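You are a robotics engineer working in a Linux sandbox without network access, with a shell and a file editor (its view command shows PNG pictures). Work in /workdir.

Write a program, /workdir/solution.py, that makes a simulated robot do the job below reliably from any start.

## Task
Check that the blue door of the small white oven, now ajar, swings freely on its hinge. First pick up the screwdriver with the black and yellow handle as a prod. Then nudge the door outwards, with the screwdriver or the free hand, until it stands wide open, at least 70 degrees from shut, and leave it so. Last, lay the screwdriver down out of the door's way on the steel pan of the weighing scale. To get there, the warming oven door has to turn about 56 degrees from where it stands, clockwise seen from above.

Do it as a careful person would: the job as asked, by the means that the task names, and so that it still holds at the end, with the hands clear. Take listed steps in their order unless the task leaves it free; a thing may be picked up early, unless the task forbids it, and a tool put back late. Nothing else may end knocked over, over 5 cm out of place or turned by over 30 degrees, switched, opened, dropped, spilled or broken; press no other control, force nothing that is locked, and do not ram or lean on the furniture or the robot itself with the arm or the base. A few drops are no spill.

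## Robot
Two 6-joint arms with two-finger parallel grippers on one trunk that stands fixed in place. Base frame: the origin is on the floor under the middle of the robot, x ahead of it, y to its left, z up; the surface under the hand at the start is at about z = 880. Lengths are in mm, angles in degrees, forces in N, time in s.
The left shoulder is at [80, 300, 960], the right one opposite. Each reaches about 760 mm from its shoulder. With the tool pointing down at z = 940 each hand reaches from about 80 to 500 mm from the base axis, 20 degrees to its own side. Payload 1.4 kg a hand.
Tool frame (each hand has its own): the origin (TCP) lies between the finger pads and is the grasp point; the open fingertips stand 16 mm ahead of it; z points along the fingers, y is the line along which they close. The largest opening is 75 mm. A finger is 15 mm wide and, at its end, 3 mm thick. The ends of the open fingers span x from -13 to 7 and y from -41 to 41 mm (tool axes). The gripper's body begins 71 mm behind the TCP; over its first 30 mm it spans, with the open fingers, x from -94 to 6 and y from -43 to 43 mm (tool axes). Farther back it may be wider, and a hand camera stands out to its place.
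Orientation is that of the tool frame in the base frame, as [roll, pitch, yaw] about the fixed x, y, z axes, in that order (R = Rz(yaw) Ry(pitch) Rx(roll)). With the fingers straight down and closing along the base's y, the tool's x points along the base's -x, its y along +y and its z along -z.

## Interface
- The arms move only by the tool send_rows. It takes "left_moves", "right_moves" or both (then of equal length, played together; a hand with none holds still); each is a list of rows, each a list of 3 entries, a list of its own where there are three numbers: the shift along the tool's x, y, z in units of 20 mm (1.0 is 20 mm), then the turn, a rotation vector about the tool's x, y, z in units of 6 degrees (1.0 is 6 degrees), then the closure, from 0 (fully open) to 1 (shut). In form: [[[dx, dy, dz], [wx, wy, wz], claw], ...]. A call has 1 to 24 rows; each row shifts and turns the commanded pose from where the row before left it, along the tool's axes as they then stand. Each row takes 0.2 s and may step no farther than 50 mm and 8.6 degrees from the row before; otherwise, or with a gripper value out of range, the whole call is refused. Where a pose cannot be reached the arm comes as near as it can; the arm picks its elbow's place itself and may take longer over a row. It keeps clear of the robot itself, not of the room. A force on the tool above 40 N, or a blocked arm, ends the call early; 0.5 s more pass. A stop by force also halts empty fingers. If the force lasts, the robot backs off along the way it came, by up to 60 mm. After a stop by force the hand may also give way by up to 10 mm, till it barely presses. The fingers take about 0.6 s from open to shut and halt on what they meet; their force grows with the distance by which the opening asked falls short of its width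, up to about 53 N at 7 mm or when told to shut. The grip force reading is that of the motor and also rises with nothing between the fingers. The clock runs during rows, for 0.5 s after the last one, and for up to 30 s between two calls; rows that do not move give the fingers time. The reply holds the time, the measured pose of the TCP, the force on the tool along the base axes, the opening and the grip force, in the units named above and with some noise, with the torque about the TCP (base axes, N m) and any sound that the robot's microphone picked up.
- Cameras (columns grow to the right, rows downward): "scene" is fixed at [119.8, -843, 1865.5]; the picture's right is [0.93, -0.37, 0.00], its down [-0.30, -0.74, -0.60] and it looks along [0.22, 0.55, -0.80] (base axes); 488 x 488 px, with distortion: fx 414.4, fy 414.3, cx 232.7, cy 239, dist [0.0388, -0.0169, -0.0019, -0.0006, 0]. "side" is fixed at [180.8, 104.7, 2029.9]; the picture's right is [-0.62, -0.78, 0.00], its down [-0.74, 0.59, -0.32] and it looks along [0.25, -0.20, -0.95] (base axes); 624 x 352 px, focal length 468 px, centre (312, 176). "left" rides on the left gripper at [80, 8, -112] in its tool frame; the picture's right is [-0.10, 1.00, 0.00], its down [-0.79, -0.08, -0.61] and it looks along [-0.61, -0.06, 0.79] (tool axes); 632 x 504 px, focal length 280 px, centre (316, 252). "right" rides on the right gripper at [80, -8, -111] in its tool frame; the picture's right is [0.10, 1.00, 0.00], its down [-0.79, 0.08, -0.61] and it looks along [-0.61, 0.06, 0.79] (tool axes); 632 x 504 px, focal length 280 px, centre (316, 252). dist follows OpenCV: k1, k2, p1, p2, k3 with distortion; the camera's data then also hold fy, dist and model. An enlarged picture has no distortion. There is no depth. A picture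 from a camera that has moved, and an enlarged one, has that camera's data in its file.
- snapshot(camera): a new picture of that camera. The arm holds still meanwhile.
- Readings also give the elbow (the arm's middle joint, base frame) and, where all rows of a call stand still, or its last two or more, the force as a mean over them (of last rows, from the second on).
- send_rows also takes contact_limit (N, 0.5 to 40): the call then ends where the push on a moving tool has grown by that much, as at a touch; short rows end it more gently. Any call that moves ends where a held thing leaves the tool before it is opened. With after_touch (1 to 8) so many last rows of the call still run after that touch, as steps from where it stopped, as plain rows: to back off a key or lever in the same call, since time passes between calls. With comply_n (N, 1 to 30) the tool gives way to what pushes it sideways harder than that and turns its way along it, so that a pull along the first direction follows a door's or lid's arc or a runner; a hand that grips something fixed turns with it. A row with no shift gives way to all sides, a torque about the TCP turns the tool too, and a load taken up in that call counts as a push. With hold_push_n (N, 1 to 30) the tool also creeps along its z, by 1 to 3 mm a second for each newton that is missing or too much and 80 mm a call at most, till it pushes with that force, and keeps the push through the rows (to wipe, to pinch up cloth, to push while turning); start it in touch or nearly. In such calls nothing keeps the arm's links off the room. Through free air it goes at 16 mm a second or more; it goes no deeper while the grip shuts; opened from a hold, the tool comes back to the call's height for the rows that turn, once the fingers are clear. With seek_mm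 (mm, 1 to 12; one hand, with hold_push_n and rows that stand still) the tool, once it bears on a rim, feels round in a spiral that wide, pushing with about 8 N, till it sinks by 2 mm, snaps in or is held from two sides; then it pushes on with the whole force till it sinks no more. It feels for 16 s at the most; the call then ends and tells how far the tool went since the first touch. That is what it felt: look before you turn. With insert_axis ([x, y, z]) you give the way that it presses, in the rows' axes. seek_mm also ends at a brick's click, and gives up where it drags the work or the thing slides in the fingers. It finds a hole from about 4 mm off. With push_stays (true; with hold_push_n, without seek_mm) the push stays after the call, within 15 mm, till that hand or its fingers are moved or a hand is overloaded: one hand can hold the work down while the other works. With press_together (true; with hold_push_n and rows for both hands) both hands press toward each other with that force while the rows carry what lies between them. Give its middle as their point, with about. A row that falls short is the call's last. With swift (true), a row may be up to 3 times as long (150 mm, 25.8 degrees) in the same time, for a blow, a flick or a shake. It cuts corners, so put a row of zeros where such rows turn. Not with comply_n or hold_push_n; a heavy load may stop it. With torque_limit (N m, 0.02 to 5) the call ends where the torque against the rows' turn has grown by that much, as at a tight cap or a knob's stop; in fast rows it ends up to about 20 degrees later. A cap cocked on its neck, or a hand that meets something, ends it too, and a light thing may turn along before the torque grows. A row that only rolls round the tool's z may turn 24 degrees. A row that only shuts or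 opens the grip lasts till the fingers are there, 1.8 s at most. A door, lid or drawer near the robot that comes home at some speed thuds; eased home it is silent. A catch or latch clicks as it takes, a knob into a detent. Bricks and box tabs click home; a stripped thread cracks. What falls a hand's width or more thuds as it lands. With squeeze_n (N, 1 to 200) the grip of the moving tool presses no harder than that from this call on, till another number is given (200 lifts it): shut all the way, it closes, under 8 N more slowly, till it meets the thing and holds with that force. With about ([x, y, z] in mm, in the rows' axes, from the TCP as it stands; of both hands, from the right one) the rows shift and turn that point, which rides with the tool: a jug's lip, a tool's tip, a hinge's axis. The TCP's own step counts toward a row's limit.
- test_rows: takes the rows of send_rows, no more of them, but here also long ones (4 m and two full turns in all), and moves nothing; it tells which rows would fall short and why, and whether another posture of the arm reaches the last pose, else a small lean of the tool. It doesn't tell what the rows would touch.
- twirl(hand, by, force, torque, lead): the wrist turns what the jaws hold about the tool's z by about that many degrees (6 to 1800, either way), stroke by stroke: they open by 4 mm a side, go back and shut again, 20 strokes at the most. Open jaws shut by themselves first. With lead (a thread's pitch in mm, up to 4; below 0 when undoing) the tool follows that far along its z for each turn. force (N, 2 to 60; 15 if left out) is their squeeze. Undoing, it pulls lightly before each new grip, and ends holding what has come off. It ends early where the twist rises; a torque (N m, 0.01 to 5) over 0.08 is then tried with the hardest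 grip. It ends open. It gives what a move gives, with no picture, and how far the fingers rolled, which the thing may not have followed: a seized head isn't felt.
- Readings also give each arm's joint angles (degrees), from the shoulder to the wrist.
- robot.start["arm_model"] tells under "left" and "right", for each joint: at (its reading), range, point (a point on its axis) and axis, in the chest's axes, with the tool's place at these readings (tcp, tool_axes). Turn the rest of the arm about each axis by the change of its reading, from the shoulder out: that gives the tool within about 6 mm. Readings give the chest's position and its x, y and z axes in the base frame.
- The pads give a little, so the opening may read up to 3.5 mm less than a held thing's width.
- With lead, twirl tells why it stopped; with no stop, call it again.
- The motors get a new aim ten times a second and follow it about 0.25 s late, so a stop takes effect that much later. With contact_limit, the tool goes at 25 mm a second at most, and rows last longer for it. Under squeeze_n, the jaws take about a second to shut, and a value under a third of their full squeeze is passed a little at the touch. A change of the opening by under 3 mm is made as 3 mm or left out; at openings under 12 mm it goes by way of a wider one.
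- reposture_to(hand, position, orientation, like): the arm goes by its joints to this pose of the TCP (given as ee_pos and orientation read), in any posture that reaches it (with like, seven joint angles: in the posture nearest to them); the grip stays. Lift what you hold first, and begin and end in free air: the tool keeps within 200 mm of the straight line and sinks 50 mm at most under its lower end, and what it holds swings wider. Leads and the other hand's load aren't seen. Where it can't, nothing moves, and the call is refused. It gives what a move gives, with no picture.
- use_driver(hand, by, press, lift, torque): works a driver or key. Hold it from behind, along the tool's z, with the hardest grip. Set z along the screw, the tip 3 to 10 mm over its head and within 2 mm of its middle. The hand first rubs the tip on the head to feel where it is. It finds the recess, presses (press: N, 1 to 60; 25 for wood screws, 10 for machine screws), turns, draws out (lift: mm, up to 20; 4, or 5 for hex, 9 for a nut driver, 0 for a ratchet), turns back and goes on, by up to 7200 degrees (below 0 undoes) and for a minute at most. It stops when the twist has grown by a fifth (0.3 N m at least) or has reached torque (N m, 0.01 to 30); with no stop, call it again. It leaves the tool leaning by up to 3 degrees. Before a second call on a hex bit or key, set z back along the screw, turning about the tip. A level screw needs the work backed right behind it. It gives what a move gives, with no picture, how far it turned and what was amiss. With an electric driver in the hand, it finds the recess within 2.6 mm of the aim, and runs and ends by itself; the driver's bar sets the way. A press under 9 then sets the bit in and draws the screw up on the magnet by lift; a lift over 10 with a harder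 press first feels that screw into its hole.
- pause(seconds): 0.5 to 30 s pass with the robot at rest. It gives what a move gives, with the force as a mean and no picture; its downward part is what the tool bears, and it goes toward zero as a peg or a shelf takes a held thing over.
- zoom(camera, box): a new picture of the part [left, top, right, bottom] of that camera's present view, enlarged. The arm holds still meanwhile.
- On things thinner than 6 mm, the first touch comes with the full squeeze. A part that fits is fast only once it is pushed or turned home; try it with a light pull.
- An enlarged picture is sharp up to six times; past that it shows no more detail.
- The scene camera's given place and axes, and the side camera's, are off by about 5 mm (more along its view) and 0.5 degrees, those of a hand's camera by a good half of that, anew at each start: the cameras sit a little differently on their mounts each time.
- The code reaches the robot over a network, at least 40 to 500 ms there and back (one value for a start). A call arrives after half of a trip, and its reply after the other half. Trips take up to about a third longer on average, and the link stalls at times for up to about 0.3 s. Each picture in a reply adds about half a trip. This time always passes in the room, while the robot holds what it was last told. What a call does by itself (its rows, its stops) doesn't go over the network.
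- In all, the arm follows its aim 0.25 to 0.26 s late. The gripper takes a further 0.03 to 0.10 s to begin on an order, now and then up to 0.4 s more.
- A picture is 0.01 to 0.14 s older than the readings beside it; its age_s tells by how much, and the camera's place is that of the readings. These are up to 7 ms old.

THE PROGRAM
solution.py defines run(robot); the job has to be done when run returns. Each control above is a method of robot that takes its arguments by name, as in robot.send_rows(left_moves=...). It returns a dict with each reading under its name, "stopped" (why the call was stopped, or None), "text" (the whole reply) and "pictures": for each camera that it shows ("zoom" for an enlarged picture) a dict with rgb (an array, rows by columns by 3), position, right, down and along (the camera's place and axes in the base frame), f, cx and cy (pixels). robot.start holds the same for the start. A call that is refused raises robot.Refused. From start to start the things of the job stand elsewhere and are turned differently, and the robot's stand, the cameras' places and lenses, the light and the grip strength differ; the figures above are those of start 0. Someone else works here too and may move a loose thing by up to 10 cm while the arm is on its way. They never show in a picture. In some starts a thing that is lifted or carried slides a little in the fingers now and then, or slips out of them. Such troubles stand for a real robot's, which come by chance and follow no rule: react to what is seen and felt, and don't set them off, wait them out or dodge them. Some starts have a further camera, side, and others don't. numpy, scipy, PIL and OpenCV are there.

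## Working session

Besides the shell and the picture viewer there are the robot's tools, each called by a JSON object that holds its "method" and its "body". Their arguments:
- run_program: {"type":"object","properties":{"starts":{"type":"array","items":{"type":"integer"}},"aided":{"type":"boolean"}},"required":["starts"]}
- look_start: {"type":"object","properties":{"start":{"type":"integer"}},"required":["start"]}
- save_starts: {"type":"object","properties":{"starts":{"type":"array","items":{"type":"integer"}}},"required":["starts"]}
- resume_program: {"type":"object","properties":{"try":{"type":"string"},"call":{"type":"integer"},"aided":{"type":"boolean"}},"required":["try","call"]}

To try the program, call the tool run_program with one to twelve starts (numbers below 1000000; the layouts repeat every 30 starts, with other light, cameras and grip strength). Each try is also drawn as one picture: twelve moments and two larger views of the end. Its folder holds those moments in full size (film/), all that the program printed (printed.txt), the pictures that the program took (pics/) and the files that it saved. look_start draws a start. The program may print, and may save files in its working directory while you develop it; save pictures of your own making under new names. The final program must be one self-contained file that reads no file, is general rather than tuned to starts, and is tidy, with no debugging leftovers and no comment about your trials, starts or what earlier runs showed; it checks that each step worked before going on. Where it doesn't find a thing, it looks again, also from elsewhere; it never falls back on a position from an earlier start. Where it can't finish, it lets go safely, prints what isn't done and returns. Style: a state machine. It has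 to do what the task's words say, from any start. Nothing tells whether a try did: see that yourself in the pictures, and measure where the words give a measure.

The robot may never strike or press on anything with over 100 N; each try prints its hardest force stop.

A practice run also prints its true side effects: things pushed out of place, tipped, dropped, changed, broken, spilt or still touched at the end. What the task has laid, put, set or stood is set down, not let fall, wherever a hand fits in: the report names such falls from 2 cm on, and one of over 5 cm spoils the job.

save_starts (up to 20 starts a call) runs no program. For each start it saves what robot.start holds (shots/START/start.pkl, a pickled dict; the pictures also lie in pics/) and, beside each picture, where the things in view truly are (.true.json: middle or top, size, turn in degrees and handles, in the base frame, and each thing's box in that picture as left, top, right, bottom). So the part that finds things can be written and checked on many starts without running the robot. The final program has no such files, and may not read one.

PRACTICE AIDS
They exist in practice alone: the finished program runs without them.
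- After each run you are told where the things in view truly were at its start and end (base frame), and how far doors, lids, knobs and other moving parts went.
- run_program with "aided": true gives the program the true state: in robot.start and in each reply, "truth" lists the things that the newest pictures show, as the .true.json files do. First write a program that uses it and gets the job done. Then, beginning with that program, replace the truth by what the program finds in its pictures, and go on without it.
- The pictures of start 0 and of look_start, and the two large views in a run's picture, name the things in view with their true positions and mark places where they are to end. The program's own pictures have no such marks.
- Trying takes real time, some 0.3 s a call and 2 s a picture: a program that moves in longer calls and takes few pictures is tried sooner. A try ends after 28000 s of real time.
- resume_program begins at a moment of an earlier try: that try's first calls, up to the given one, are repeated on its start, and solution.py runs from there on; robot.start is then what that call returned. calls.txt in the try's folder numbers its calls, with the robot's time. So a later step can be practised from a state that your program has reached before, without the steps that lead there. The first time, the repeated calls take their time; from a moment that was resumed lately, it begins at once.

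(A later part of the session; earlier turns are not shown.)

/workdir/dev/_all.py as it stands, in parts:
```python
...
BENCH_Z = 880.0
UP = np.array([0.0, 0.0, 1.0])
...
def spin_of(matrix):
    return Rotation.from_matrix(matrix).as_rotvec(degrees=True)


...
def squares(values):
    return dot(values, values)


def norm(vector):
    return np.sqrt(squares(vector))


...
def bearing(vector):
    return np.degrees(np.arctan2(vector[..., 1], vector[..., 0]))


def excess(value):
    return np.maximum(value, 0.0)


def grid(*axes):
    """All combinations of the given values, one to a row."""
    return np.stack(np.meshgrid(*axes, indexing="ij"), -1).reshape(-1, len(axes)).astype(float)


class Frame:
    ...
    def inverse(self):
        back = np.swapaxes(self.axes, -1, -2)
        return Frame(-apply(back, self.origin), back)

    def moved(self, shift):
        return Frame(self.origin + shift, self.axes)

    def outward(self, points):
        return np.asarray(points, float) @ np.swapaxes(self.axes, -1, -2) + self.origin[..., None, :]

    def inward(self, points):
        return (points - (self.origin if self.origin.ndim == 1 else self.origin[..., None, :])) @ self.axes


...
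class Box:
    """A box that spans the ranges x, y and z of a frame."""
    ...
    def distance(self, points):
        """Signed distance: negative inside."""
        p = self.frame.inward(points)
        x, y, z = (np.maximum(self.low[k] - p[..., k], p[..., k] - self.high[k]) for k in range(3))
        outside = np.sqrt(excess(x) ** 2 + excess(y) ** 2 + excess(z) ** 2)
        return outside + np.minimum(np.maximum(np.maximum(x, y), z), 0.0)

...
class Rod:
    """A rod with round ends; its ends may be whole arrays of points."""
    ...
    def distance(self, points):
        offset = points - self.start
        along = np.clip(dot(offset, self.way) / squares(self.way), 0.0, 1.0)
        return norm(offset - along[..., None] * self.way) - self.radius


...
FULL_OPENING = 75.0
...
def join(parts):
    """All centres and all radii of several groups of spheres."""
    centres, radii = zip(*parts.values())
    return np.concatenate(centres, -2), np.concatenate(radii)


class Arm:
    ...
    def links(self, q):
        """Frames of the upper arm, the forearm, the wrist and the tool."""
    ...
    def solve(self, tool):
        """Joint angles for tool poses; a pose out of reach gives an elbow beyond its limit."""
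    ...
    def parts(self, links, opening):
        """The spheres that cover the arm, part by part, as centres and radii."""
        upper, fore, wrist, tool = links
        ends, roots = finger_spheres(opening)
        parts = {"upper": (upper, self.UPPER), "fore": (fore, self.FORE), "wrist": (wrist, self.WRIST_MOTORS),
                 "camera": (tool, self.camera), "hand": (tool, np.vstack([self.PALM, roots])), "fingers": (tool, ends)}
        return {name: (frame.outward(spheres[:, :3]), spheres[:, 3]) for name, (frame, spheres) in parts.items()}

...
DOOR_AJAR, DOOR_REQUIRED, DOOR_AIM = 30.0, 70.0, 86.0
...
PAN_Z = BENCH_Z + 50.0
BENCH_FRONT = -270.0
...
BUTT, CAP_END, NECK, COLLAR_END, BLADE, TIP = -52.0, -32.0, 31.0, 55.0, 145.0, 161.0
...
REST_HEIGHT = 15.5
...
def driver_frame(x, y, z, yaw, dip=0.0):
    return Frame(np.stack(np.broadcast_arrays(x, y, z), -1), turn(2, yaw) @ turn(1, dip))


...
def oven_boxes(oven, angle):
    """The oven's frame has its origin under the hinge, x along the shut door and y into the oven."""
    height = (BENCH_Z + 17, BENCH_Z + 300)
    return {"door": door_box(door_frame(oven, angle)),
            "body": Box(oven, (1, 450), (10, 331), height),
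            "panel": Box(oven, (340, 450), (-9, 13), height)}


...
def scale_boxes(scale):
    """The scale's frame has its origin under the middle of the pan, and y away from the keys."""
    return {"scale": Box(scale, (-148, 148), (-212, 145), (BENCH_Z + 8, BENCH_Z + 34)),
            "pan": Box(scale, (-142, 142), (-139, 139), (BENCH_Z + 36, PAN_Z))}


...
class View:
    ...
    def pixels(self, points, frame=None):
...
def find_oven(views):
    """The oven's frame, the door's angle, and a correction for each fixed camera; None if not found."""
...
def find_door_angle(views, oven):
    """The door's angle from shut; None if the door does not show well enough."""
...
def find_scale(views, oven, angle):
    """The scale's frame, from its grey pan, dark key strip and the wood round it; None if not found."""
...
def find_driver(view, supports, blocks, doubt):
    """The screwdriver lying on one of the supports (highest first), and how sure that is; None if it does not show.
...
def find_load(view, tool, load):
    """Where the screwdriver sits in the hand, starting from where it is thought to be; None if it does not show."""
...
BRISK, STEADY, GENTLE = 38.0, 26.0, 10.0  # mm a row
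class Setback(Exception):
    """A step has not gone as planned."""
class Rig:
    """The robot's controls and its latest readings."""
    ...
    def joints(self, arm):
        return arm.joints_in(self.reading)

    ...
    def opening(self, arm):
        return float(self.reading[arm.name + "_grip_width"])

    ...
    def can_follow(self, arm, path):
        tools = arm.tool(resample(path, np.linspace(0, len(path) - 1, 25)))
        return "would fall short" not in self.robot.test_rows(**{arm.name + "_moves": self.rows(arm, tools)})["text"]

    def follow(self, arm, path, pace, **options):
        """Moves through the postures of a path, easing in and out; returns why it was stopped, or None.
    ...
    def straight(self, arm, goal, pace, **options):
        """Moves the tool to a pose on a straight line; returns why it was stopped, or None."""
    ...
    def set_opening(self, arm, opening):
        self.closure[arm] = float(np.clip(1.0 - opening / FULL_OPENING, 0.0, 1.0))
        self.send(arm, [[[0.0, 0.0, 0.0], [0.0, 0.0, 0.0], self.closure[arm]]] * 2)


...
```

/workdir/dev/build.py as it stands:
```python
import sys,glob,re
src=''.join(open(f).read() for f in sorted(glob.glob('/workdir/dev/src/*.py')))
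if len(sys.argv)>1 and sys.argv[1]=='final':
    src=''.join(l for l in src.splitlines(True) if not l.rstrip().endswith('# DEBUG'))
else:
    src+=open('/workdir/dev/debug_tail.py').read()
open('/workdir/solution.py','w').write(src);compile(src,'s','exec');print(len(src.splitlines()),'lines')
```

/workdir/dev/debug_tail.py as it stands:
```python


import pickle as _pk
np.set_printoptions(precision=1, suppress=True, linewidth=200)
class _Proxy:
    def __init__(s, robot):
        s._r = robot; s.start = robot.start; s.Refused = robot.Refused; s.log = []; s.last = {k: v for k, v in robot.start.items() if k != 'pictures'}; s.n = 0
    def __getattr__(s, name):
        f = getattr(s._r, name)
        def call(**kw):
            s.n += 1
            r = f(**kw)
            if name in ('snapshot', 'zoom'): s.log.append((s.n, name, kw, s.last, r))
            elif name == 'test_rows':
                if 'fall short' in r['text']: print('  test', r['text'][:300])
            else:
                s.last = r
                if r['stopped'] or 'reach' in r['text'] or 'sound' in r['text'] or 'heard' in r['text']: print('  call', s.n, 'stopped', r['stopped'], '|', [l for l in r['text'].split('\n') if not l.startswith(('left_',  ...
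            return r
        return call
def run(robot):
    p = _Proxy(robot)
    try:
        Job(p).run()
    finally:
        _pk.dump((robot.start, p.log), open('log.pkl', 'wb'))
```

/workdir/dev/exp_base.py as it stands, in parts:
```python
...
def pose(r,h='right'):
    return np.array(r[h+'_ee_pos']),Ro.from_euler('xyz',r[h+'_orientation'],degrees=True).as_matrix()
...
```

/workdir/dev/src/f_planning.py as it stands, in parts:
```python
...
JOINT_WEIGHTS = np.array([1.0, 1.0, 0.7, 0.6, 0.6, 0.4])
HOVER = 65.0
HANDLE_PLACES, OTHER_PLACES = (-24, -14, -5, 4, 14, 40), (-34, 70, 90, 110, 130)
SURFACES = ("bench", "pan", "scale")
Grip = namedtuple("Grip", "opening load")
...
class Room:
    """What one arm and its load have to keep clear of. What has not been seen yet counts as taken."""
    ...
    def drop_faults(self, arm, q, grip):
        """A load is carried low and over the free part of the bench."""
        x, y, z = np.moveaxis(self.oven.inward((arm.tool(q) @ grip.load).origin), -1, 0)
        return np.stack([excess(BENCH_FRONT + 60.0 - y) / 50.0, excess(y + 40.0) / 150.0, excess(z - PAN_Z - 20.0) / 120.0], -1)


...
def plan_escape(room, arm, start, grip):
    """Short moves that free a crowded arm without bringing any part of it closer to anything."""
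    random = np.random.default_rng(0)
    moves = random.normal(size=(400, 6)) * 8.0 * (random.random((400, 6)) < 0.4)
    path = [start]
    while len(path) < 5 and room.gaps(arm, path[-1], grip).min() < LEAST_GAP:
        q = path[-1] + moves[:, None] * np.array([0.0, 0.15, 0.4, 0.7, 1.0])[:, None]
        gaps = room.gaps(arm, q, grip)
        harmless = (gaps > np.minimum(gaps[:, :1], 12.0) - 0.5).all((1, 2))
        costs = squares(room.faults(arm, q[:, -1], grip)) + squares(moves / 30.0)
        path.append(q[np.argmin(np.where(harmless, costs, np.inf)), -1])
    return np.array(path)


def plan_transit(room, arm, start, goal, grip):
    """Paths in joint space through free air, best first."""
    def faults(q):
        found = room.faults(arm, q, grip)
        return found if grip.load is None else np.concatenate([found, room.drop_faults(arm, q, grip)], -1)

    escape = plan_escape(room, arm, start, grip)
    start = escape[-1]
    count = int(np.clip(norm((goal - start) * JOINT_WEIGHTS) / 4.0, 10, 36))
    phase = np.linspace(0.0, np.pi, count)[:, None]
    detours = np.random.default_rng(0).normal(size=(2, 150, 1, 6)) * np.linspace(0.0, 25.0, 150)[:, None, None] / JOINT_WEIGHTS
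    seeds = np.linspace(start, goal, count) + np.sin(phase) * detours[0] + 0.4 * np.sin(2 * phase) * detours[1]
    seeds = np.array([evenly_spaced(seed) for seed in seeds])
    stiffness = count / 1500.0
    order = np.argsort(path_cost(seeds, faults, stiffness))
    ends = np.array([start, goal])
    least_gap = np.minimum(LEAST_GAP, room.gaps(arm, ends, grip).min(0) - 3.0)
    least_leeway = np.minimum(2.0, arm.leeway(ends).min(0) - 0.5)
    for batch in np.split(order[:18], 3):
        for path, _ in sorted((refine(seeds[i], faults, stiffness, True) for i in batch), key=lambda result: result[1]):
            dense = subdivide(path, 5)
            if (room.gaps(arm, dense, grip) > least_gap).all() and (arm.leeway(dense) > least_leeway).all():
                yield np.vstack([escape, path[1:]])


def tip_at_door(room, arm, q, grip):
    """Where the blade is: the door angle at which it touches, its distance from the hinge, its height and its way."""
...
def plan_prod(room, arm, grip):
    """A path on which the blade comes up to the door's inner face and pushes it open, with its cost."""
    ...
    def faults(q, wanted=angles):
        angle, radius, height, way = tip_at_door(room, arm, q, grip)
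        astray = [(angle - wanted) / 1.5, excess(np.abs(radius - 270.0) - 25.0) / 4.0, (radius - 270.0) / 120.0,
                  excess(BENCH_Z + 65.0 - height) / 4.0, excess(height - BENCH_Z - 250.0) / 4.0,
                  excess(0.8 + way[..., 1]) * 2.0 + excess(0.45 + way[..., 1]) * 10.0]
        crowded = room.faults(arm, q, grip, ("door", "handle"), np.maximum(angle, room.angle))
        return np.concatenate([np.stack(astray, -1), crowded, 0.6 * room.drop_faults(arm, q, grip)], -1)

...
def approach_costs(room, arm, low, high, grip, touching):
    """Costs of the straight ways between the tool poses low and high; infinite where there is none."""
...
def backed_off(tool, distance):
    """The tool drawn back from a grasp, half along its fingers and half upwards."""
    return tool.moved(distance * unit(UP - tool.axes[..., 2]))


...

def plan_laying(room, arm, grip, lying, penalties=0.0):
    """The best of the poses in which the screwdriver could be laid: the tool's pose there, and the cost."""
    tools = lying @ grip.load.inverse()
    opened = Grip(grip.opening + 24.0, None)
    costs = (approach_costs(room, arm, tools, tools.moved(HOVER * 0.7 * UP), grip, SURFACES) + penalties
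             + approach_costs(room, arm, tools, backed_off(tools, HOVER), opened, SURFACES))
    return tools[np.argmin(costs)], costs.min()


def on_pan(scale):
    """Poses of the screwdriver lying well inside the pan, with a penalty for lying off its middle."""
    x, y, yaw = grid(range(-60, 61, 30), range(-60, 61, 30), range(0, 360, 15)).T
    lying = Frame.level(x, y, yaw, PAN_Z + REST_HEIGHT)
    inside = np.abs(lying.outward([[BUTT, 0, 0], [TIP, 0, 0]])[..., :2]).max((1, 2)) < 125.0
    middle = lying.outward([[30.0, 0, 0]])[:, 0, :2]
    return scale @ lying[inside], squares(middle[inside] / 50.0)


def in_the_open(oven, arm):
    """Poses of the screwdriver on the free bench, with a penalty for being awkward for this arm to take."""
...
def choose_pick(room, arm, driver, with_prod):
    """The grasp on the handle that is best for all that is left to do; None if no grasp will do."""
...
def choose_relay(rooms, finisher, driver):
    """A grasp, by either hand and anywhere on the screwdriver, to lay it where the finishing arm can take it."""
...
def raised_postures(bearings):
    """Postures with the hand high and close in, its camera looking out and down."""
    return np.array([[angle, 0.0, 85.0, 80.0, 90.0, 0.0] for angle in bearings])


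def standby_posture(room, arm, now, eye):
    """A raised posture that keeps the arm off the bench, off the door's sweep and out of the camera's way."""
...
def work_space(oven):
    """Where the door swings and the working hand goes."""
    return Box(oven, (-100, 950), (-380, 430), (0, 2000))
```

```bash
cd /workdir/dev; cat > src/h_job.py <<'EOF'
# --------------------------------------------------------------------------------------- the job

DOOR_ENOUGH = DOOR_REQUIRED + 7.0
LIFT = 45.0
TOUCH_N, BUMP_N, DOOR_PUSH_N = 6.0, 14.0, 20.0
MOST_STATES, MOST_SETBACKS, MOST_PUSHES = 150, 12, 6


def check(trouble):
    if trouble:
        raise Setback(trouble)


class Job:
    """The state machine: each state is a method that does one step, checks it and returns the next state."""

    def __init__(self, robot):
        self.rig = Rig(robot)
        self.troubles = (Setback, robot.Refused)
        self.eye = np.asarray(robot.start["pictures"]["scene"]["position"], float)
        self.oven = self.scale = self.driver = None
        self.angle = DOOR_AJAR
        self.arm = self.rig.arms[0]
        self.pick = self.grip = self.stroke = None
        self.relaying = self.laid = False
        self.searches = self.setbacks = self.pushes = 0

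    def run(self):
        state = self.survey
        for _ in range(MOST_STATES):
            print("State:", state.__name__)
            try:
                state = state()
            except self.troubles as trouble:
                print("Setback:", trouble)
                self.setbacks += 1
                state = self.recover if self.setbacks <= MOST_SETBACKS else self.give_up
            if state is None:
                return
        self.give_up()

    # ---- what is known

    def room(self, arm, round_driver=False):
        other = self.rig.other(arm)
        rods = other.rods(other.links(self.rig.joints(other)))
        if round_driver and self.driver and not self.grip:
            rods.append(Rod(*self.driver.outward([[-35, 0, 0], [TIP - 15, 0, 0]]), 15.0))
        return Room(self.oven, self.angle, self.scale, rods)

    def blocks(self):
        return list(oven_boxes(self.oven, self.angle).values())

    def supports(self):
        """What the screwdriver may lie on, highest first."""
        bench = Box(self.oven, (-20, 950), (BENCH_FRONT, 200), (0, BENCH_Z))
        return [*reversed(scale_boxes(self.scale).values()), bench] if self.scale else [bench]

    def finisher(self):
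        """The arm that is nearer to the scale does the job."""
        place = self.scale.origin if self.scale else self.oven.outward([[600, 0, 0]])[0] if self.oven else self.eye
        return min(self.rig.arms, key=lambda arm: norm(arm.foot[:2] - place[:2]))

    def holding(self):
        return self.grip is not None and self.rig.opening(self.arm) > 0.5 * self.grip.opening

    def door_is_open(self):
        return self.pushes > 0 and self.angle >= (DOOR_ENOUGH if self.pushes < 3 else DOOR_REQUIRED + 2.0)

    def door_needs_push(self):
        return not self.door_is_open() and self.pushes < MOST_PUSHES

    def lies_on_pan(self):
        if not (self.laid and self.driver and self.scale):
            return False
        ends = self.scale.inward(self.driver.outward([[BUTT, 0, 0], [TIP, 0, 0]]))
        return np.abs(ends[:, :2]).max() < 142.0 and self.driver.origin[2] > PAN_Z + 5.0

    # ---- looking

    def look_at_room(self, cameras):
        """Brings the oven, the door's angle and the scale up to date; returns the pictures."""
        views = [self.rig.view(camera) for camera in cameras]
        fixed = cameras == self.rig.fixed_cameras
        if self.oven is None:
            found = find_oven(views)
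            if found is None:
                return views
            self.oven, self.angle, corrections = found
            for camera, view, correction in zip(cameras, views, corrections if fixed else ()):
                self.rig.corrections[camera] = correction
                view.frame = correction @ view.frame
        elif fixed:
            angle = find_door_angle(views, self.oven)
            print("  door", angle, self.angle)  # DEBUG
            self.angle = self.angle if angle is None else angle
        if fixed or self.scale is None:
            scale = find_scale(views, self.oven, self.angle)
            print("  scale", scale and (scale.origin, bearing(scale.axes[:, 0])))  # DEBUG
            self.scale = scale or self.scale
        return views

    def look_for_driver(self, views):
        """The screwdriver as the fixed cameras show it, in enlarged pictures if need be."""
        def best(pictures):
            found = [find_driver(view, self.supports(), self.blocks(), (2.0, 1.5)) for view in pictures]
            print("  found", [f and (f[0].origin, round(f[1], 1)) for f in found])  # DEBUG
            return max(filter(None, found), key=lambda item: item[1], default=(None,))[0]

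        def enlarged():
            for camera, view in zip(self.rig.fixed_cameras, views):
                for x in (300, 700):
                    corners = view.pixels(self.oven.outward(grid((x - 300, x + 300), (-290, 170), [BENCH_Z])))
                    low, high = np.clip([corners.min(0), corners.max(0)], 0, view.size)
                    if (high - low).min() > 30:
                        yield self.rig.view(camera, [*low, *high])

        return best(views) or best(enlarged())

    def look_from_hand(self):
        found = find_driver(self.rig.view(self.arm.name), self.supports(), self.blocks(), (10.0, 4.0))
        print("  hand found", found and (found[0].origin, round(found[1], 1)))  # DEBUG
        return found and found[0]

    def check_load(self):
        """Makes sure that the screwdriver is still in the hand; returns how far its blade has shifted."""
        check(not self.holding() and "the screwdriver has left the hand")
        before = self.grip.load
        load = find_load(self.rig.view(self.arm.name), self.rig.tool(self.arm), before) or before
        self.grip = Grip(self.rig.opening(self.arm), load)
        return norm(load.outward([[TIP, 0, 0]]) - before.outward([[TIP, 0, 0]]))[0]

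    # ---- moving

    def travel(self, arm, goal):
        """Takes an arm through free air to a posture."""
        grip = self.grip if self.grip and arm is self.arm else Grip(self.rig.opening(arm), None)
        for path in plan_transit(self.room(arm, round_driver=True), arm, self.rig.joints(arm), goal, grip):
            if self.rig.can_follow(arm, path):
                return check(self.rig.follow(arm, path[1:], STEADY if grip.load else BRISK))
        raise Setback(f"there is no free way for the {arm.name} arm")

    def stand_by(self, arm):
        now = self.rig.joints(arm)
        posture = standby_posture(self.room(arm), arm, now, self.eye)
        if np.abs(posture - now).max() > 8.0:
            self.travel(arm, posture)

    def carry_over(self, poses, penalties):
        """Carries the screwdriver to just above the best of these lying poses, and returns that pose."""
        tool, cost = plan_laying(self.room(self.arm), self.arm, self.grip, poses, penalties, self.rig.joints(self.arm))
        check(np.isinf(cost) and "there is no place to lay the screwdriver")
        self.travel(self.arm, self.arm.solve(tool.moved(LIFT * UP)))
        return tool @ self.grip.load

    def set_down(self, lying):
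        """Lowers the screwdriver till it touches, and lets go."""
        self.check_load()
        tool = lying @ self.grip.load.inverse()
        check(self.rig.straight(self.arm, tool.moved(14.0 * UP), GENTLE))
        for limit in (TOUCH_N, BUMP_N):
            stopped = self.rig.straight(self.arm, tool.moved(-10.0 * UP), GENTLE / 3, contact_limit=limit)
            print("  touch", bool(stopped), self.rig.tool(self.arm).origin - tool.origin, self.rig.reading[self.arm.name + "_ft_force"])  # DEBUG
            if self.rig.tool(self.arm).origin[2] < tool.origin[2] + 7.0:
                break
        check(not self.holding() and "the screwdriver has left the hand")
        self.driver = lying
        self.let_go(self.rig.opening(self.arm) + RELEASE)

    def let_go(self, opening):
        self.grip = None
        self.rig.set_opening(self.arm, opening)
        check(self.rig.straight(self.arm, backed_off(self.rig.tool(self.arm), HOVER), STEADY))

    # ---- the states

    def survey(self):
        """Finds everything in the fixed cameras' pictures."""
        views = self.look_at_room(self.rig.fixed_cameras)
        self.driver = self.oven and self.look_for_driver(views)
        return self.assess if self.driver and self.scale else self.search

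    def search(self):
        """Takes the arms out of the cameras' way; after that, looks over the bench with a hand's camera."""
        self.searches += 1
        self.arm = self.finisher()
        if self.searches <= 2:
            self.stand_by(self.arm if self.searches == 1 else self.rig.other(self.arm))
            return self.survey
        if self.searches > 7:
            return self.give_up
        if self.oven:
            towards = bearing(self.oven.outward([[170.0 * (self.searches - 2), -120.0, 0.0]])[0] - self.arm.foot)
        else:
            towards = 30.0 * (self.searches - 5)
        self.travel(self.arm, raised_postures([towards])[0])
        self.look_at_room([self.arm.name])
        self.driver = self.oven and (self.look_from_hand() or self.driver)
        return self.assess if self.driver and self.scale else self.survey

    def assess(self):
        self.searches = 0
        if self.lies_on_pan() and not self.door_needs_push():
            return self.report
        other = self.rig.other(self.finisher())
        centres, radii = join(other.parts(other.links(self.rig.joints(other)), FULL_OPENING))
        if (work_space(self.oven).distance(centres) < radii + 30.0).any():
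            self.stand_by(other)
        return self.choose

    def choose(self):
        """Chooses the grasp that serves the rest of the job best, or else any grasp to shift the screwdriver with."""
        heights = np.array([support.high[2] for support in self.supports()]) + REST_HEIGHT
        height = heights[np.argmin(np.abs(heights - self.driver.origin[2]))]
        self.driver = driver_frame(*self.driver.origin[:2], height, bearing(self.driver.axes[:, 0]))
        arm = self.finisher()
        self.pick = choose_pick(self.room(arm), arm, self.driver, self.door_needs_push())
        self.relaying = self.pick is None
        if self.relaying:
            self.pick = choose_relay({each: self.room(each) for each in self.rig.arms}, arm, self.driver)
            check(self.pick is None and "the screwdriver cannot be reached")
        print("  pick", round(self.pick.cost, 1), self.pick.arm.name, self.pick.opening, self.pick.grip.load.inverse().origin, self.pick.grip.load.axes[0], self.pick.grip.load.axes[2], self.relaying)  # DEBUG
        return self.reach

    def reach(self):
        self.arm = self.pick.arm
        if self.arm is not self.finisher():
            self.stand_by(self.finisher())
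        self.rig.set_opening(self.arm, self.pick.opening)
        self.travel(self.arm, self.arm.solve(self.pick.hover))
        return self.aim

    def aim(self):
        """Brings the fingers over the screwdriver by the hand's own camera; chooses anew if it has been moved."""
        handle = [[BUTT, 0, 0], [COLLAR_END, 0, 0]]
        for close, tolerance in ((False, 30.0), (True, 15.0)):
            expected, self.driver = self.driver, self.look_from_hand()
            print("  seen", self.driver and (self.driver.origin - expected.origin, spin_of(self.driver.axes @ expected.axes.T)))  # DEBUG
            if not self.driver or norm(self.driver.outward(handle) - expected.outward(handle)).max() > tolerance:
                check(close and self.rig.straight(self.arm, self.pick.hover, STEADY))
                check(not self.driver and "the screwdriver is not under the hand")
                return self.choose
            if not close:
                tool = self.driver @ self.pick.grip.load.inverse()
                check(self.rig.straight(self.arm, backed_off(tool, HOVER / 2), GENTLE))
        return self.grasp

    def grasp(self):
        arm, rig = self.arm, self.rig
        width, load = self.pick.grip
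        tool = self.driver @ load.inverse()
        self.laid = False
        stopped = rig.straight(arm, tool, GENTLE, contact_limit=BUMP_N)
        if not stopped and norm(rig.tool(arm).origin - tool.origin) > 3.0:
            rig.straight(arm, tool, GENTLE, contact_limit=BUMP_N)
        if norm(rig.tool(arm).origin - tool.origin) < 12.0:
            rig.set_opening(arm, 0.0)
        print("  grip", rig.opening(arm), rig.reading[arm.name + "_grip_force"], rig.reading[arm.name + "_ft_force"], rig.tool(arm).origin - tool.origin)  # DEBUG
        if not 0.7 * width - 2.5 < rig.opening(arm) < width + 9.0:
            self.let_go(self.pick.opening)
            raise Setback("the fingers have missed the screwdriver")
        self.grip = Grip(rig.opening(arm), load)
        check(rig.straight(arm, backed_off(rig.tool(arm), LIFT), GENTLE))
        return self.check_grip

    def check_grip(self):
        self.check_load()
        return self.relay if self.relaying else self.line_up if self.door_needs_push() else self.lay

    def relay(self):
        """Lays the screwdriver on the free bench, where it can be taken better."""
        self.set_down(self.carry_over(*in_the_open(self.oven, self.finisher())))
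        return self.withdraw

    def line_up(self):
        """Brings the blade before the door's inner face."""
        self.stroke, cost = plan_prod(self.room(self.arm), self.arm, self.grip)
        if self.stroke is None:
            return self.relay
        print("  prod", round(cost, 1), self.stroke[0], self.stroke[-1], np.array(tip_at_door(self.room(self.arm), self.arm, self.stroke[[0, -1]], self.grip)[:3]).T.ravel())  # DEBUG
        self.travel(self.arm, self.stroke[0])
        return self.push if self.check_load() < 30.0 else self.line_up

    def push(self):
        """Pushes the door round, never harder than a free door needs, and draws the blade back."""
        arm, rig = self.arm, self.rig
        room = self.room(arm)
        rig.follow(arm, self.stroke[1:], GENTLE, contact_limit=DOOR_PUSH_N)
        self.pushes += 1
        reached = float(tip_at_door(room, arm, rig.joints(arm), self.grip)[0])
        self.angle = max(self.angle, reached)
        behind = self.stroke[tip_at_door(room, arm, self.stroke, self.grip)[0] < reached - 4.0]
        check(len(behind) and rig.follow(arm, behind[::-1][:2], STEADY))
        return self.check_door

    def check_door(self):
        self.look_at_room(self.rig.fixed_cameras)
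        return self.check_grip

    def lay(self):
        """Lays the screwdriver on the pan, after a last look at where the scale stands."""
        scale = self.scale
        lying = self.carry_over(*on_pan(scale))
        self.look_at_room(self.rig.fixed_cameras)
        if norm(self.scale.inward(lying.origin) - scale.inward(lying.origin)) > 20.0:
            return self.lay
        self.set_down(lying)
        self.laid = True
        return self.withdraw

    def withdraw(self):
        self.stand_by(self.arm)
        return self.survey

    def recover(self):
        """After a setback: goes on with the screwdriver if it is still held, else begins again with a look."""
        if self.holding():
            return self.check_door
        if self.grip:
            self.grip = self.driver = None
        return self.withdraw

    def give_up(self):
        """Puts down what is held and takes the arm away, as far as that can be done."""
        try:
            if self.holding():
                self.set_down(self.carry_over(*in_the_open(self.oven, self.arm)))
            self.stand_by(self.arm)
        except self.troubles as trouble:
            print("Setback:", trouble)
        self.report()

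    def report(self):
        door = f"the door stands {self.angle:.0f} degrees from shut" if self.oven else "the oven was not found"
        print("Done:" if self.door_is_open() else "Not done:", door)
        print("Done: the screwdriver lies on the pan" if self.lies_on_pan() else "Not done: the screwdriver is not seen on the pan")


def run(robot):
    Job(robot).run()
EOF
python3 - <<'EOF'
p='/workdir/dev/src/f_planning.py';s=open(p).read()
old=s[s.index('def plan_laying'):s.index('def on_pan')]
s=s.replace(old,'''def plan_laying(room, arm, grip, lying, penalties, now=None):
    """The best of the poses in which the screwdriver could be laid: the tool's pose there, and the cost."""
    tools = lying @ grip.load.inverse()
    costs = (approach_costs(room, arm, tools, tools.moved(LIFT * UP), grip, SURFACES) + penalties
             + approach_costs(room, arm, tools, backed_off(tools, HOVER), Grip(grip.opening + RELEASE, None), SURFACES))
    if now is not None:
        costs += squares((arm.solve(tools) - now) * JOINT_WEIGHTS / 100.0)
    return tools[np.argmin(costs)], costs.min()


''')
s=s.replace("HOVER = 65.0\n","HOVER, LIFT, RELEASE = 65.0, 45.0, 24.0\nRANDOM = np.random.default_rng(0)\n")
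s=s.replace("    random = np.random.default_rng(0)\n    moves = random.normal(size=(400, 6)) * 8.0 * (random.random((400, 6)) < 0.4)","    moves = RANDOM.normal(size=(400, 6)) * 8.0 * (RANDOM.random((400, 6)) < 0.4)")
s=s.replace("np.random.default_rng(0).normal(size=(2,","RANDOM.normal(size=(2,")
s=s.replace("excess(np.abs(radius - 270.0) - 25.0) / 4.0, (radius - 270.0) / 120.0,","excess(np.abs(radius - 245.0) - 45.0) / 4.0, (radius - 270.0) / 150.0,")
s=s.replace("crowded, 0.6 * room.drop_faults(arm, q, grip)]","crowded, room.drop_faults(arm, q, grip)]")
open(p,'w').write(s)
p='/workdir/dev/src/h_job.py';s=open(p).read()
s=s.replace("LIFT = 45.0\n","")
open(p,'w').write(s)
EOF
python3 build.py
cat > summ.py <<'EOF'
import sys,glob,re,os
n=sys.argv[1];full=len(sys.argv)>2
for d in sorted(glob.glob(f'/workdir/runs/{n}_start*'),key=lambda x:int(x.split('start')[-1])):
    L=open(d+'/printed.txt').read().splitlines();print('==',os.path.basename(d))
    print(' '.join(l[7:] for l in L if l.startswith('State')))
    for l in L:
        if l.startswith(('Setback','Not done','Trace','  test')) or 'Error' in l or (l.startswith('  call') and 'as much as was asked' not in l) or (full and not l.startswith(('State','  miss','  call'))): print('   ',l[:230])
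EOF
cat >> debug_tail.py <<'EOF'
    print('\n'.join(['.' * 100] * 25))
EOF
python3 build.py
```

```text
1549 lines
1550 lines
```

{"method": "run_program", "body": {"starts": [0,5,12,22]}}

```text
start 0: the program ran to its end; ended at 147 s after 88 calls; force stops 0; side effects: none; picture: runs/006_start0/film.png
truly, at the start (base frame, mm): flat screwdriver middle [469.0, -418.0, 895.0], turned -112.0 degrees; warming oven door middle [718.0, -176.0, 1037.0], turned to 30.0 degrees (shut 0.0, open 100.0); parts scale pan top [262.0, -616.0, 930.0], turned 135.0 degrees; scale power key middle [93.0, -531.0, 914.0], slid to -0.0 (shut 0.0, open 2.0); parts scale middle [238.0, -591.0, 905.0], turned 135.0 degrees; scale tare key middle [57.0, -567.0, 914.0], slid to -0.0 (shut 0.0, open 2.0); skirted relay middle [35.0, -714.0, 903.0], turned 135.0 degrees; skirted relay middle [-14.0, -764.0, 903.0], turned 135.0 degrees; relay tester middle [95.0, -873.0, 911.0], turned 135.0 degrees; red reject bin middle [443.0, -824.0, 942.0], turned 135.0 degrees; warming oven dial middle [587.0, -396.0, 985.0], turned to 0.0 degrees (shut 0.0, open 135.0); middle checking bench drawer middle [83.0, -861.0, 757.0], slid to 0.0 (shut 0.0, open 465.0); left checking bench drawer middle [558.0, -386.0, 757.0], slid to 0.0 (shut 0.0, open 465.0)
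truly, at the end (base frame, mm): flat screwdriver middle [272.0, -576.0, 945.0], turned 109.0 degrees; warming oven door middle [755.0, -20.0, 1037.0], turned to 86.5 degrees (shut 0.0, open 100.0); parts scale pan top [262.0, -616.0, 930.0], turned 135.0 degrees
truly, parts that move: warming oven door turns from 0 (shut) to 100 (open) degrees: 30 at the start, 30 to 86.5 on the way, 86.5 at the end; scale power key slides from 0 (shut) to 2 (open) mm: -0 at the start, -0 to -0 on the way, -0 at the end; scale tare key slides from 0 (shut) to 2 (open) mm: -0 at the start, -0 to -0 on the way, -0 at the end; warming oven dial turns from 0 (shut) to 135 (open) degrees: 0 at the start, 0 to 0 on the way, 0 at the end; middle checking bench drawer slides from 0 (shut) to 465 (open) mm: 0 at the start, 0 to 0 on the way, 0 at the end; left checking bench drawer slides from 0 (shut) to 465 (open) mm: 0 at the start, 0 to 0 on the way, 0 at the end; relay test key slides from 0 (shut) to 2 (open) mm: -0 at the start, -0 to -0 on the way, -0 at the end
...........................................................................
....................................................................................................
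....................................................................................................
....................................................................................................
....................................................................................................
....................................................................................................
....................................................................................................
....................................................................................................
....................................................................................................
....................................................................................................
....................................................................................................
....................................................................................................
....................................................................................................
....................................................................................................
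....................................................................................................
....................................................................................................
....................................................................................................
....................................................................................................
....................................................................................................
....................................................................................................
....................................................................................................
....................................................................................................
....................................................................................................
....................................................................................................
....................................................................................................

start 5: the program ran to its end; ended at 304 s after 166 calls; force stops 0; side effects: none; picture: runs/006_start5/film.png
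truly, at the start (base frame, mm): flat screwdriver middle [609.0, 98.0, 895.0], turned -104.0 degrees; warming oven door middle [632.0, 333.0, 1037.0], turned to 30.0 degrees (shut 0.0, open 100.0); parts scale pan top [735.0, -261.0, 930.0], turned -180.0 degrees; scale power key middle [555.0, -321.0, 914.0], slid to -0.0 (shut 0.0, open 2.0); skirted relay middle [530.0, -530.0, 903.0], turned -180.0 degrees; parts scale middle [700.0, -261.0, 905.0], turned -180.0 degrees; skirted relay middle [530.0, -600.0, 903.0], turned -180.0 degrees; left checking bench drawer middle [668.0, 72.0, 757.0], slid to 0.0 (shut 0.0, open 465.0); relay test key middle [625.0, -600.0, 930.0], slid to -0.0 (shut 0.0, open 2.0); warming oven dial middle [695.0, 85.0, 985.0], turned to 0.0 degrees (shut 0.0, open 135.0); skirted relay middle [530.0, -670.0, 903.0], turned -180.0 degrees; relay tester middle [685.0, -600.0, 911.0], turned 180.0 degrees; middle checking bench drawer middle [668.0, -600.0, 757.0], slid to 0.0 (shut 0.0, open 465.0)
truly, at the end (base frame, mm): flat screwdriver middle [549.0, 50.0, 895.0], turned -105.0 degrees; warming oven door middle [632.0, 333.0, 1037.0], turned to 30.0 degrees (shut 0.0, open 100.0); parts scale pan top [735.0, -261.0, 930.0], turned -180.0 degrees; skirted relay middle [530.0, -530.0, 903.0], turned -180.0 degrees; skirted relay middle [530.0, -600.0, 903.0], turned -180.0 degrees; skirted relay middle [530.0, -670.0, 903.0], turned -180.0 degrees; scale tare key middle [555.0, -371.0, 914.0], slid to -0.0 (shut 0.0, open 2.0); scale power key middle [555.0, -321.0, 914.0], slid to -0.0 (shut 0.0, open 2.0); relay test key middle [625.0, -600.0, 930.0], slid to -0.0 (shut 0.0, open 2.0); tool battery pack middle [540.0, -780.0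, 924.0], turned -180.0 degrees
truly, parts that move: warming oven door turns from 0 (shut) to 100 (open) degrees: 30 at the start, 30 to 30 on the way, 30 at the end; scale power key slides from 0 (shut) to 2 (open) mm: -0 at the start, -0 to -0 on the way, -0 at the end; left checking bench drawer slides from 0 (shut) to 465 (open) mm: 0 at the start, 0 to 0 on the way, 0 at the end; relay test key slides from 0 (shut) to 2 (open) mm: -0 at the start, -0 to -0 on the way, -0 at the end; warming oven dial turns from 0 (shut) to 135 (open) degrees: 0 at the start, 0 to 0 on the way, 0 at the end; middle checking bench drawer slides from 0 (shut) to 465 (open) mm: 0 at the start, 0 to 0 on the way, 0 at the end; scale tare key slides from 0 (shut) to 2 (open) mm: -0 at the start, -0 to -0 on the way, -0 at the end
...........................................................................
....................................................................................................
....................................................................................................
....................................................................................................
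....................................................................................................
....................................................................................................
....................................................................................................
....................................................................................................
....................................................................................................
....................................................................................................
....................................................................................................
....................................................................................................
....................................................................................................
....................................................................................................
....................................................................................................
....................................................................................................
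....................................................................................................
....................................................................................................
....................................................................................................
....................................................................................................
....................................................................................................
....................................................................................................
....................................................................................................
....................................................................................................
....................................................................................................

start 12: the program ran to its end; ended at 84 s after 46 calls; force stops 0; side effects: none; picture: runs/006_start12/film.png
truly, at the start (base frame, mm): flat screwdriver middle [450.0, -306.0, 895.0], turned -114.0 degrees; warming oven door middle [753.0, -141.0, 1037.0], turned to 30.0 degrees (shut 0.0, open 100.0); parts scale pan top [307.0, -595.0, 930.0], turned 134.0 degrees; scale tare key middle [103.0, -542.0, 914.0], slid to -0.0 (shut 0.0, open 2.0); parts scale middle [283.0, -570.0, 905.0], turned 134.0 degrees; left checking bench drawer middle [594.0, -351.0, 757.0], slid to 0.0 (shut 0.0, open 465.0); warming oven dial middle [623.0, -361.0, 985.0], turned to 0.0 degrees (shut 0.0, open 135.0); skirted relay middle [71.0, -679.0, 903.0], turned 135.0 degrees
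truly, at the end (base frame, mm): flat screwdriver middle [307.0, -605.0, 943.0], turned -136.0 degrees; warming oven door middle [783.0, 6.0, 1037.0], turned to 82.3 degrees (shut 0.0, open 100.0); parts scale pan top [307.0, -595.0, 930.0], turned 134.0 degrees
truly, parts that move: warming oven door turns from 0 (shut) to 100 (open) degrees: 30 at the start, 30 to 82.3 on the way, 82.3 at the end; scale tare key slides from 0 (shut) to 2 (open) mm: -0 at the start, -0 to -0 on the way, -0 at the end; left checking bench drawer slides from 0 (shut) to 465 (open) mm: 0 at the start, 0 to 0 on the way, 0 at the end; warming oven dial turns from 0 (shut) to 135 (open) degrees: 0 at the start, 0 to 0 on the way, 0 at the end; scale power key slides from 0 (shut) to 2 (open) mm: -0 at the start, -0 to -0 on the way, -0 at the end; middle checking bench drawer slides from 0 (shut) to 465 (open) mm: 0 at the start, 0 to 0 on the way, 0 at the end
...........................................................................
....................................................................................................
....................................................................................................
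....................................................................................................
....................................................................................................
....................................................................................................
....................................................................................................
....................................................................................................
....................................................................................................
....................................................................................................
....................................................................................................
....................................................................................................
....................................................................................................
....................................................................................................
....................................................................................................
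....................................................................................................
....................................................................................................
....................................................................................................
....................................................................................................
....................................................................................................
....................................................................................................
....................................................................................................
....................................................................................................
....................................................................................................
....................................................................................................

start 22: the program ran to its end; ended at 97 s after 53 calls; force stops 0; side effects: none; picture: runs/006_start22/film.png
truly, at the start (base frame, mm): flat screwdriver middle [581.0, -392.0, 895.0], turned 33.0 degrees; warming oven door middle [718.0, -176.0, 1037.0], turned to 30.0 degrees (shut 0.0, open 100.0); parts scale pan top [362.0, -677.0, 930.0], turned 135.0 degrees; scale power key middle [192.0, -593.0, 914.0], slid to -0.0 (shut 0.0, open 2.0); scale tare key middle [157.0, -628.0, 914.0], slid to -0.0 (shut 0.0, open 2.0); parts scale middle [337.0, -653.0, 905.0], turned 135.0 degrees; skirted relay middle [35.0, -714.0, 903.0], turned 135.0 degrees; skirted relay middle [-14.0, -764.0, 903.0], turned 135.0 degrees; relay test key middle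 [53.0, -831.0, 930.0], slid to -0.0 (shut 0.0, open 2.0); relay tester middle [95.0, -873.0, 911.0], turned 135.0 degrees; skirted relay middle [-64.0, -813.0, 903.0], turned 135.0 degrees; middle checking bench drawer middle [83.0, -861.0, 757.0], slid to 0.0 (shut 0.0, open 465.0); warming oven dial middle [587.0, -396.0, 985.0], turned to 0.0 degrees (shut 0.0, open 135.0)
truly, at the end (base frame, mm): flat screwdriver middle [351.0, -689.0, 945.0], turned -103.0 degrees; warming oven door middle [752.0, -23.0, 1037.0], turned to 84.9 degrees (shut 0.0, open 100.0); parts scale pan top [362.0, -677.0, 930.0], turned 135.0 degrees
truly, parts that move: warming oven door turns from 0 (shut) to 100 (open) degrees: 30 at the start, 30 to 84.9 on the way, 84.9 at the end; scale power key slides from 0 (shut) to 2 (open) mm: -0 at the start, -0 to -0 on the way, -0 at the end; scale tare key slides from 0 (shut) to 2 (open) mm: -0 at the start, -0 to -0 on the way, -0 at the end; relay test key slides from 0 (shut) to 2 (open) mm: -0 at the start, -0 to -0 on the way, -0 at the end; middle checking bench drawer slides from 0 (shut) to 465 (open) mm: 0 at the start, 0 to 0 on the way, 0 at the end; warming oven dial turns from 0 (shut) to 135 (open) degrees: 0 at the start, 0 to 0 on the way, 0 at the end; left checking bench drawer slides from 0 (shut) to 465 (open) mm: 0 at the start, 0 to 0 on the way, 0 at the end
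...........................................................................
....................................................................................................
....................................................................................................
....................................................................................................
....................................................................................................
....................................................................................................
....................................................................................................
....................................................................................................
....................................................................................................
....................................................................................................
....................................................................................................
....................................................................................................
....................................................................................................
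....................................................................................................
....................................................................................................
....................................................................................................
....................................................................................................
....................................................................................................
....................................................................................................
....................................................................................................
....................................................................................................
....................................................................................................
....................................................................................................
....................................................................................................
....................................................................................................
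```

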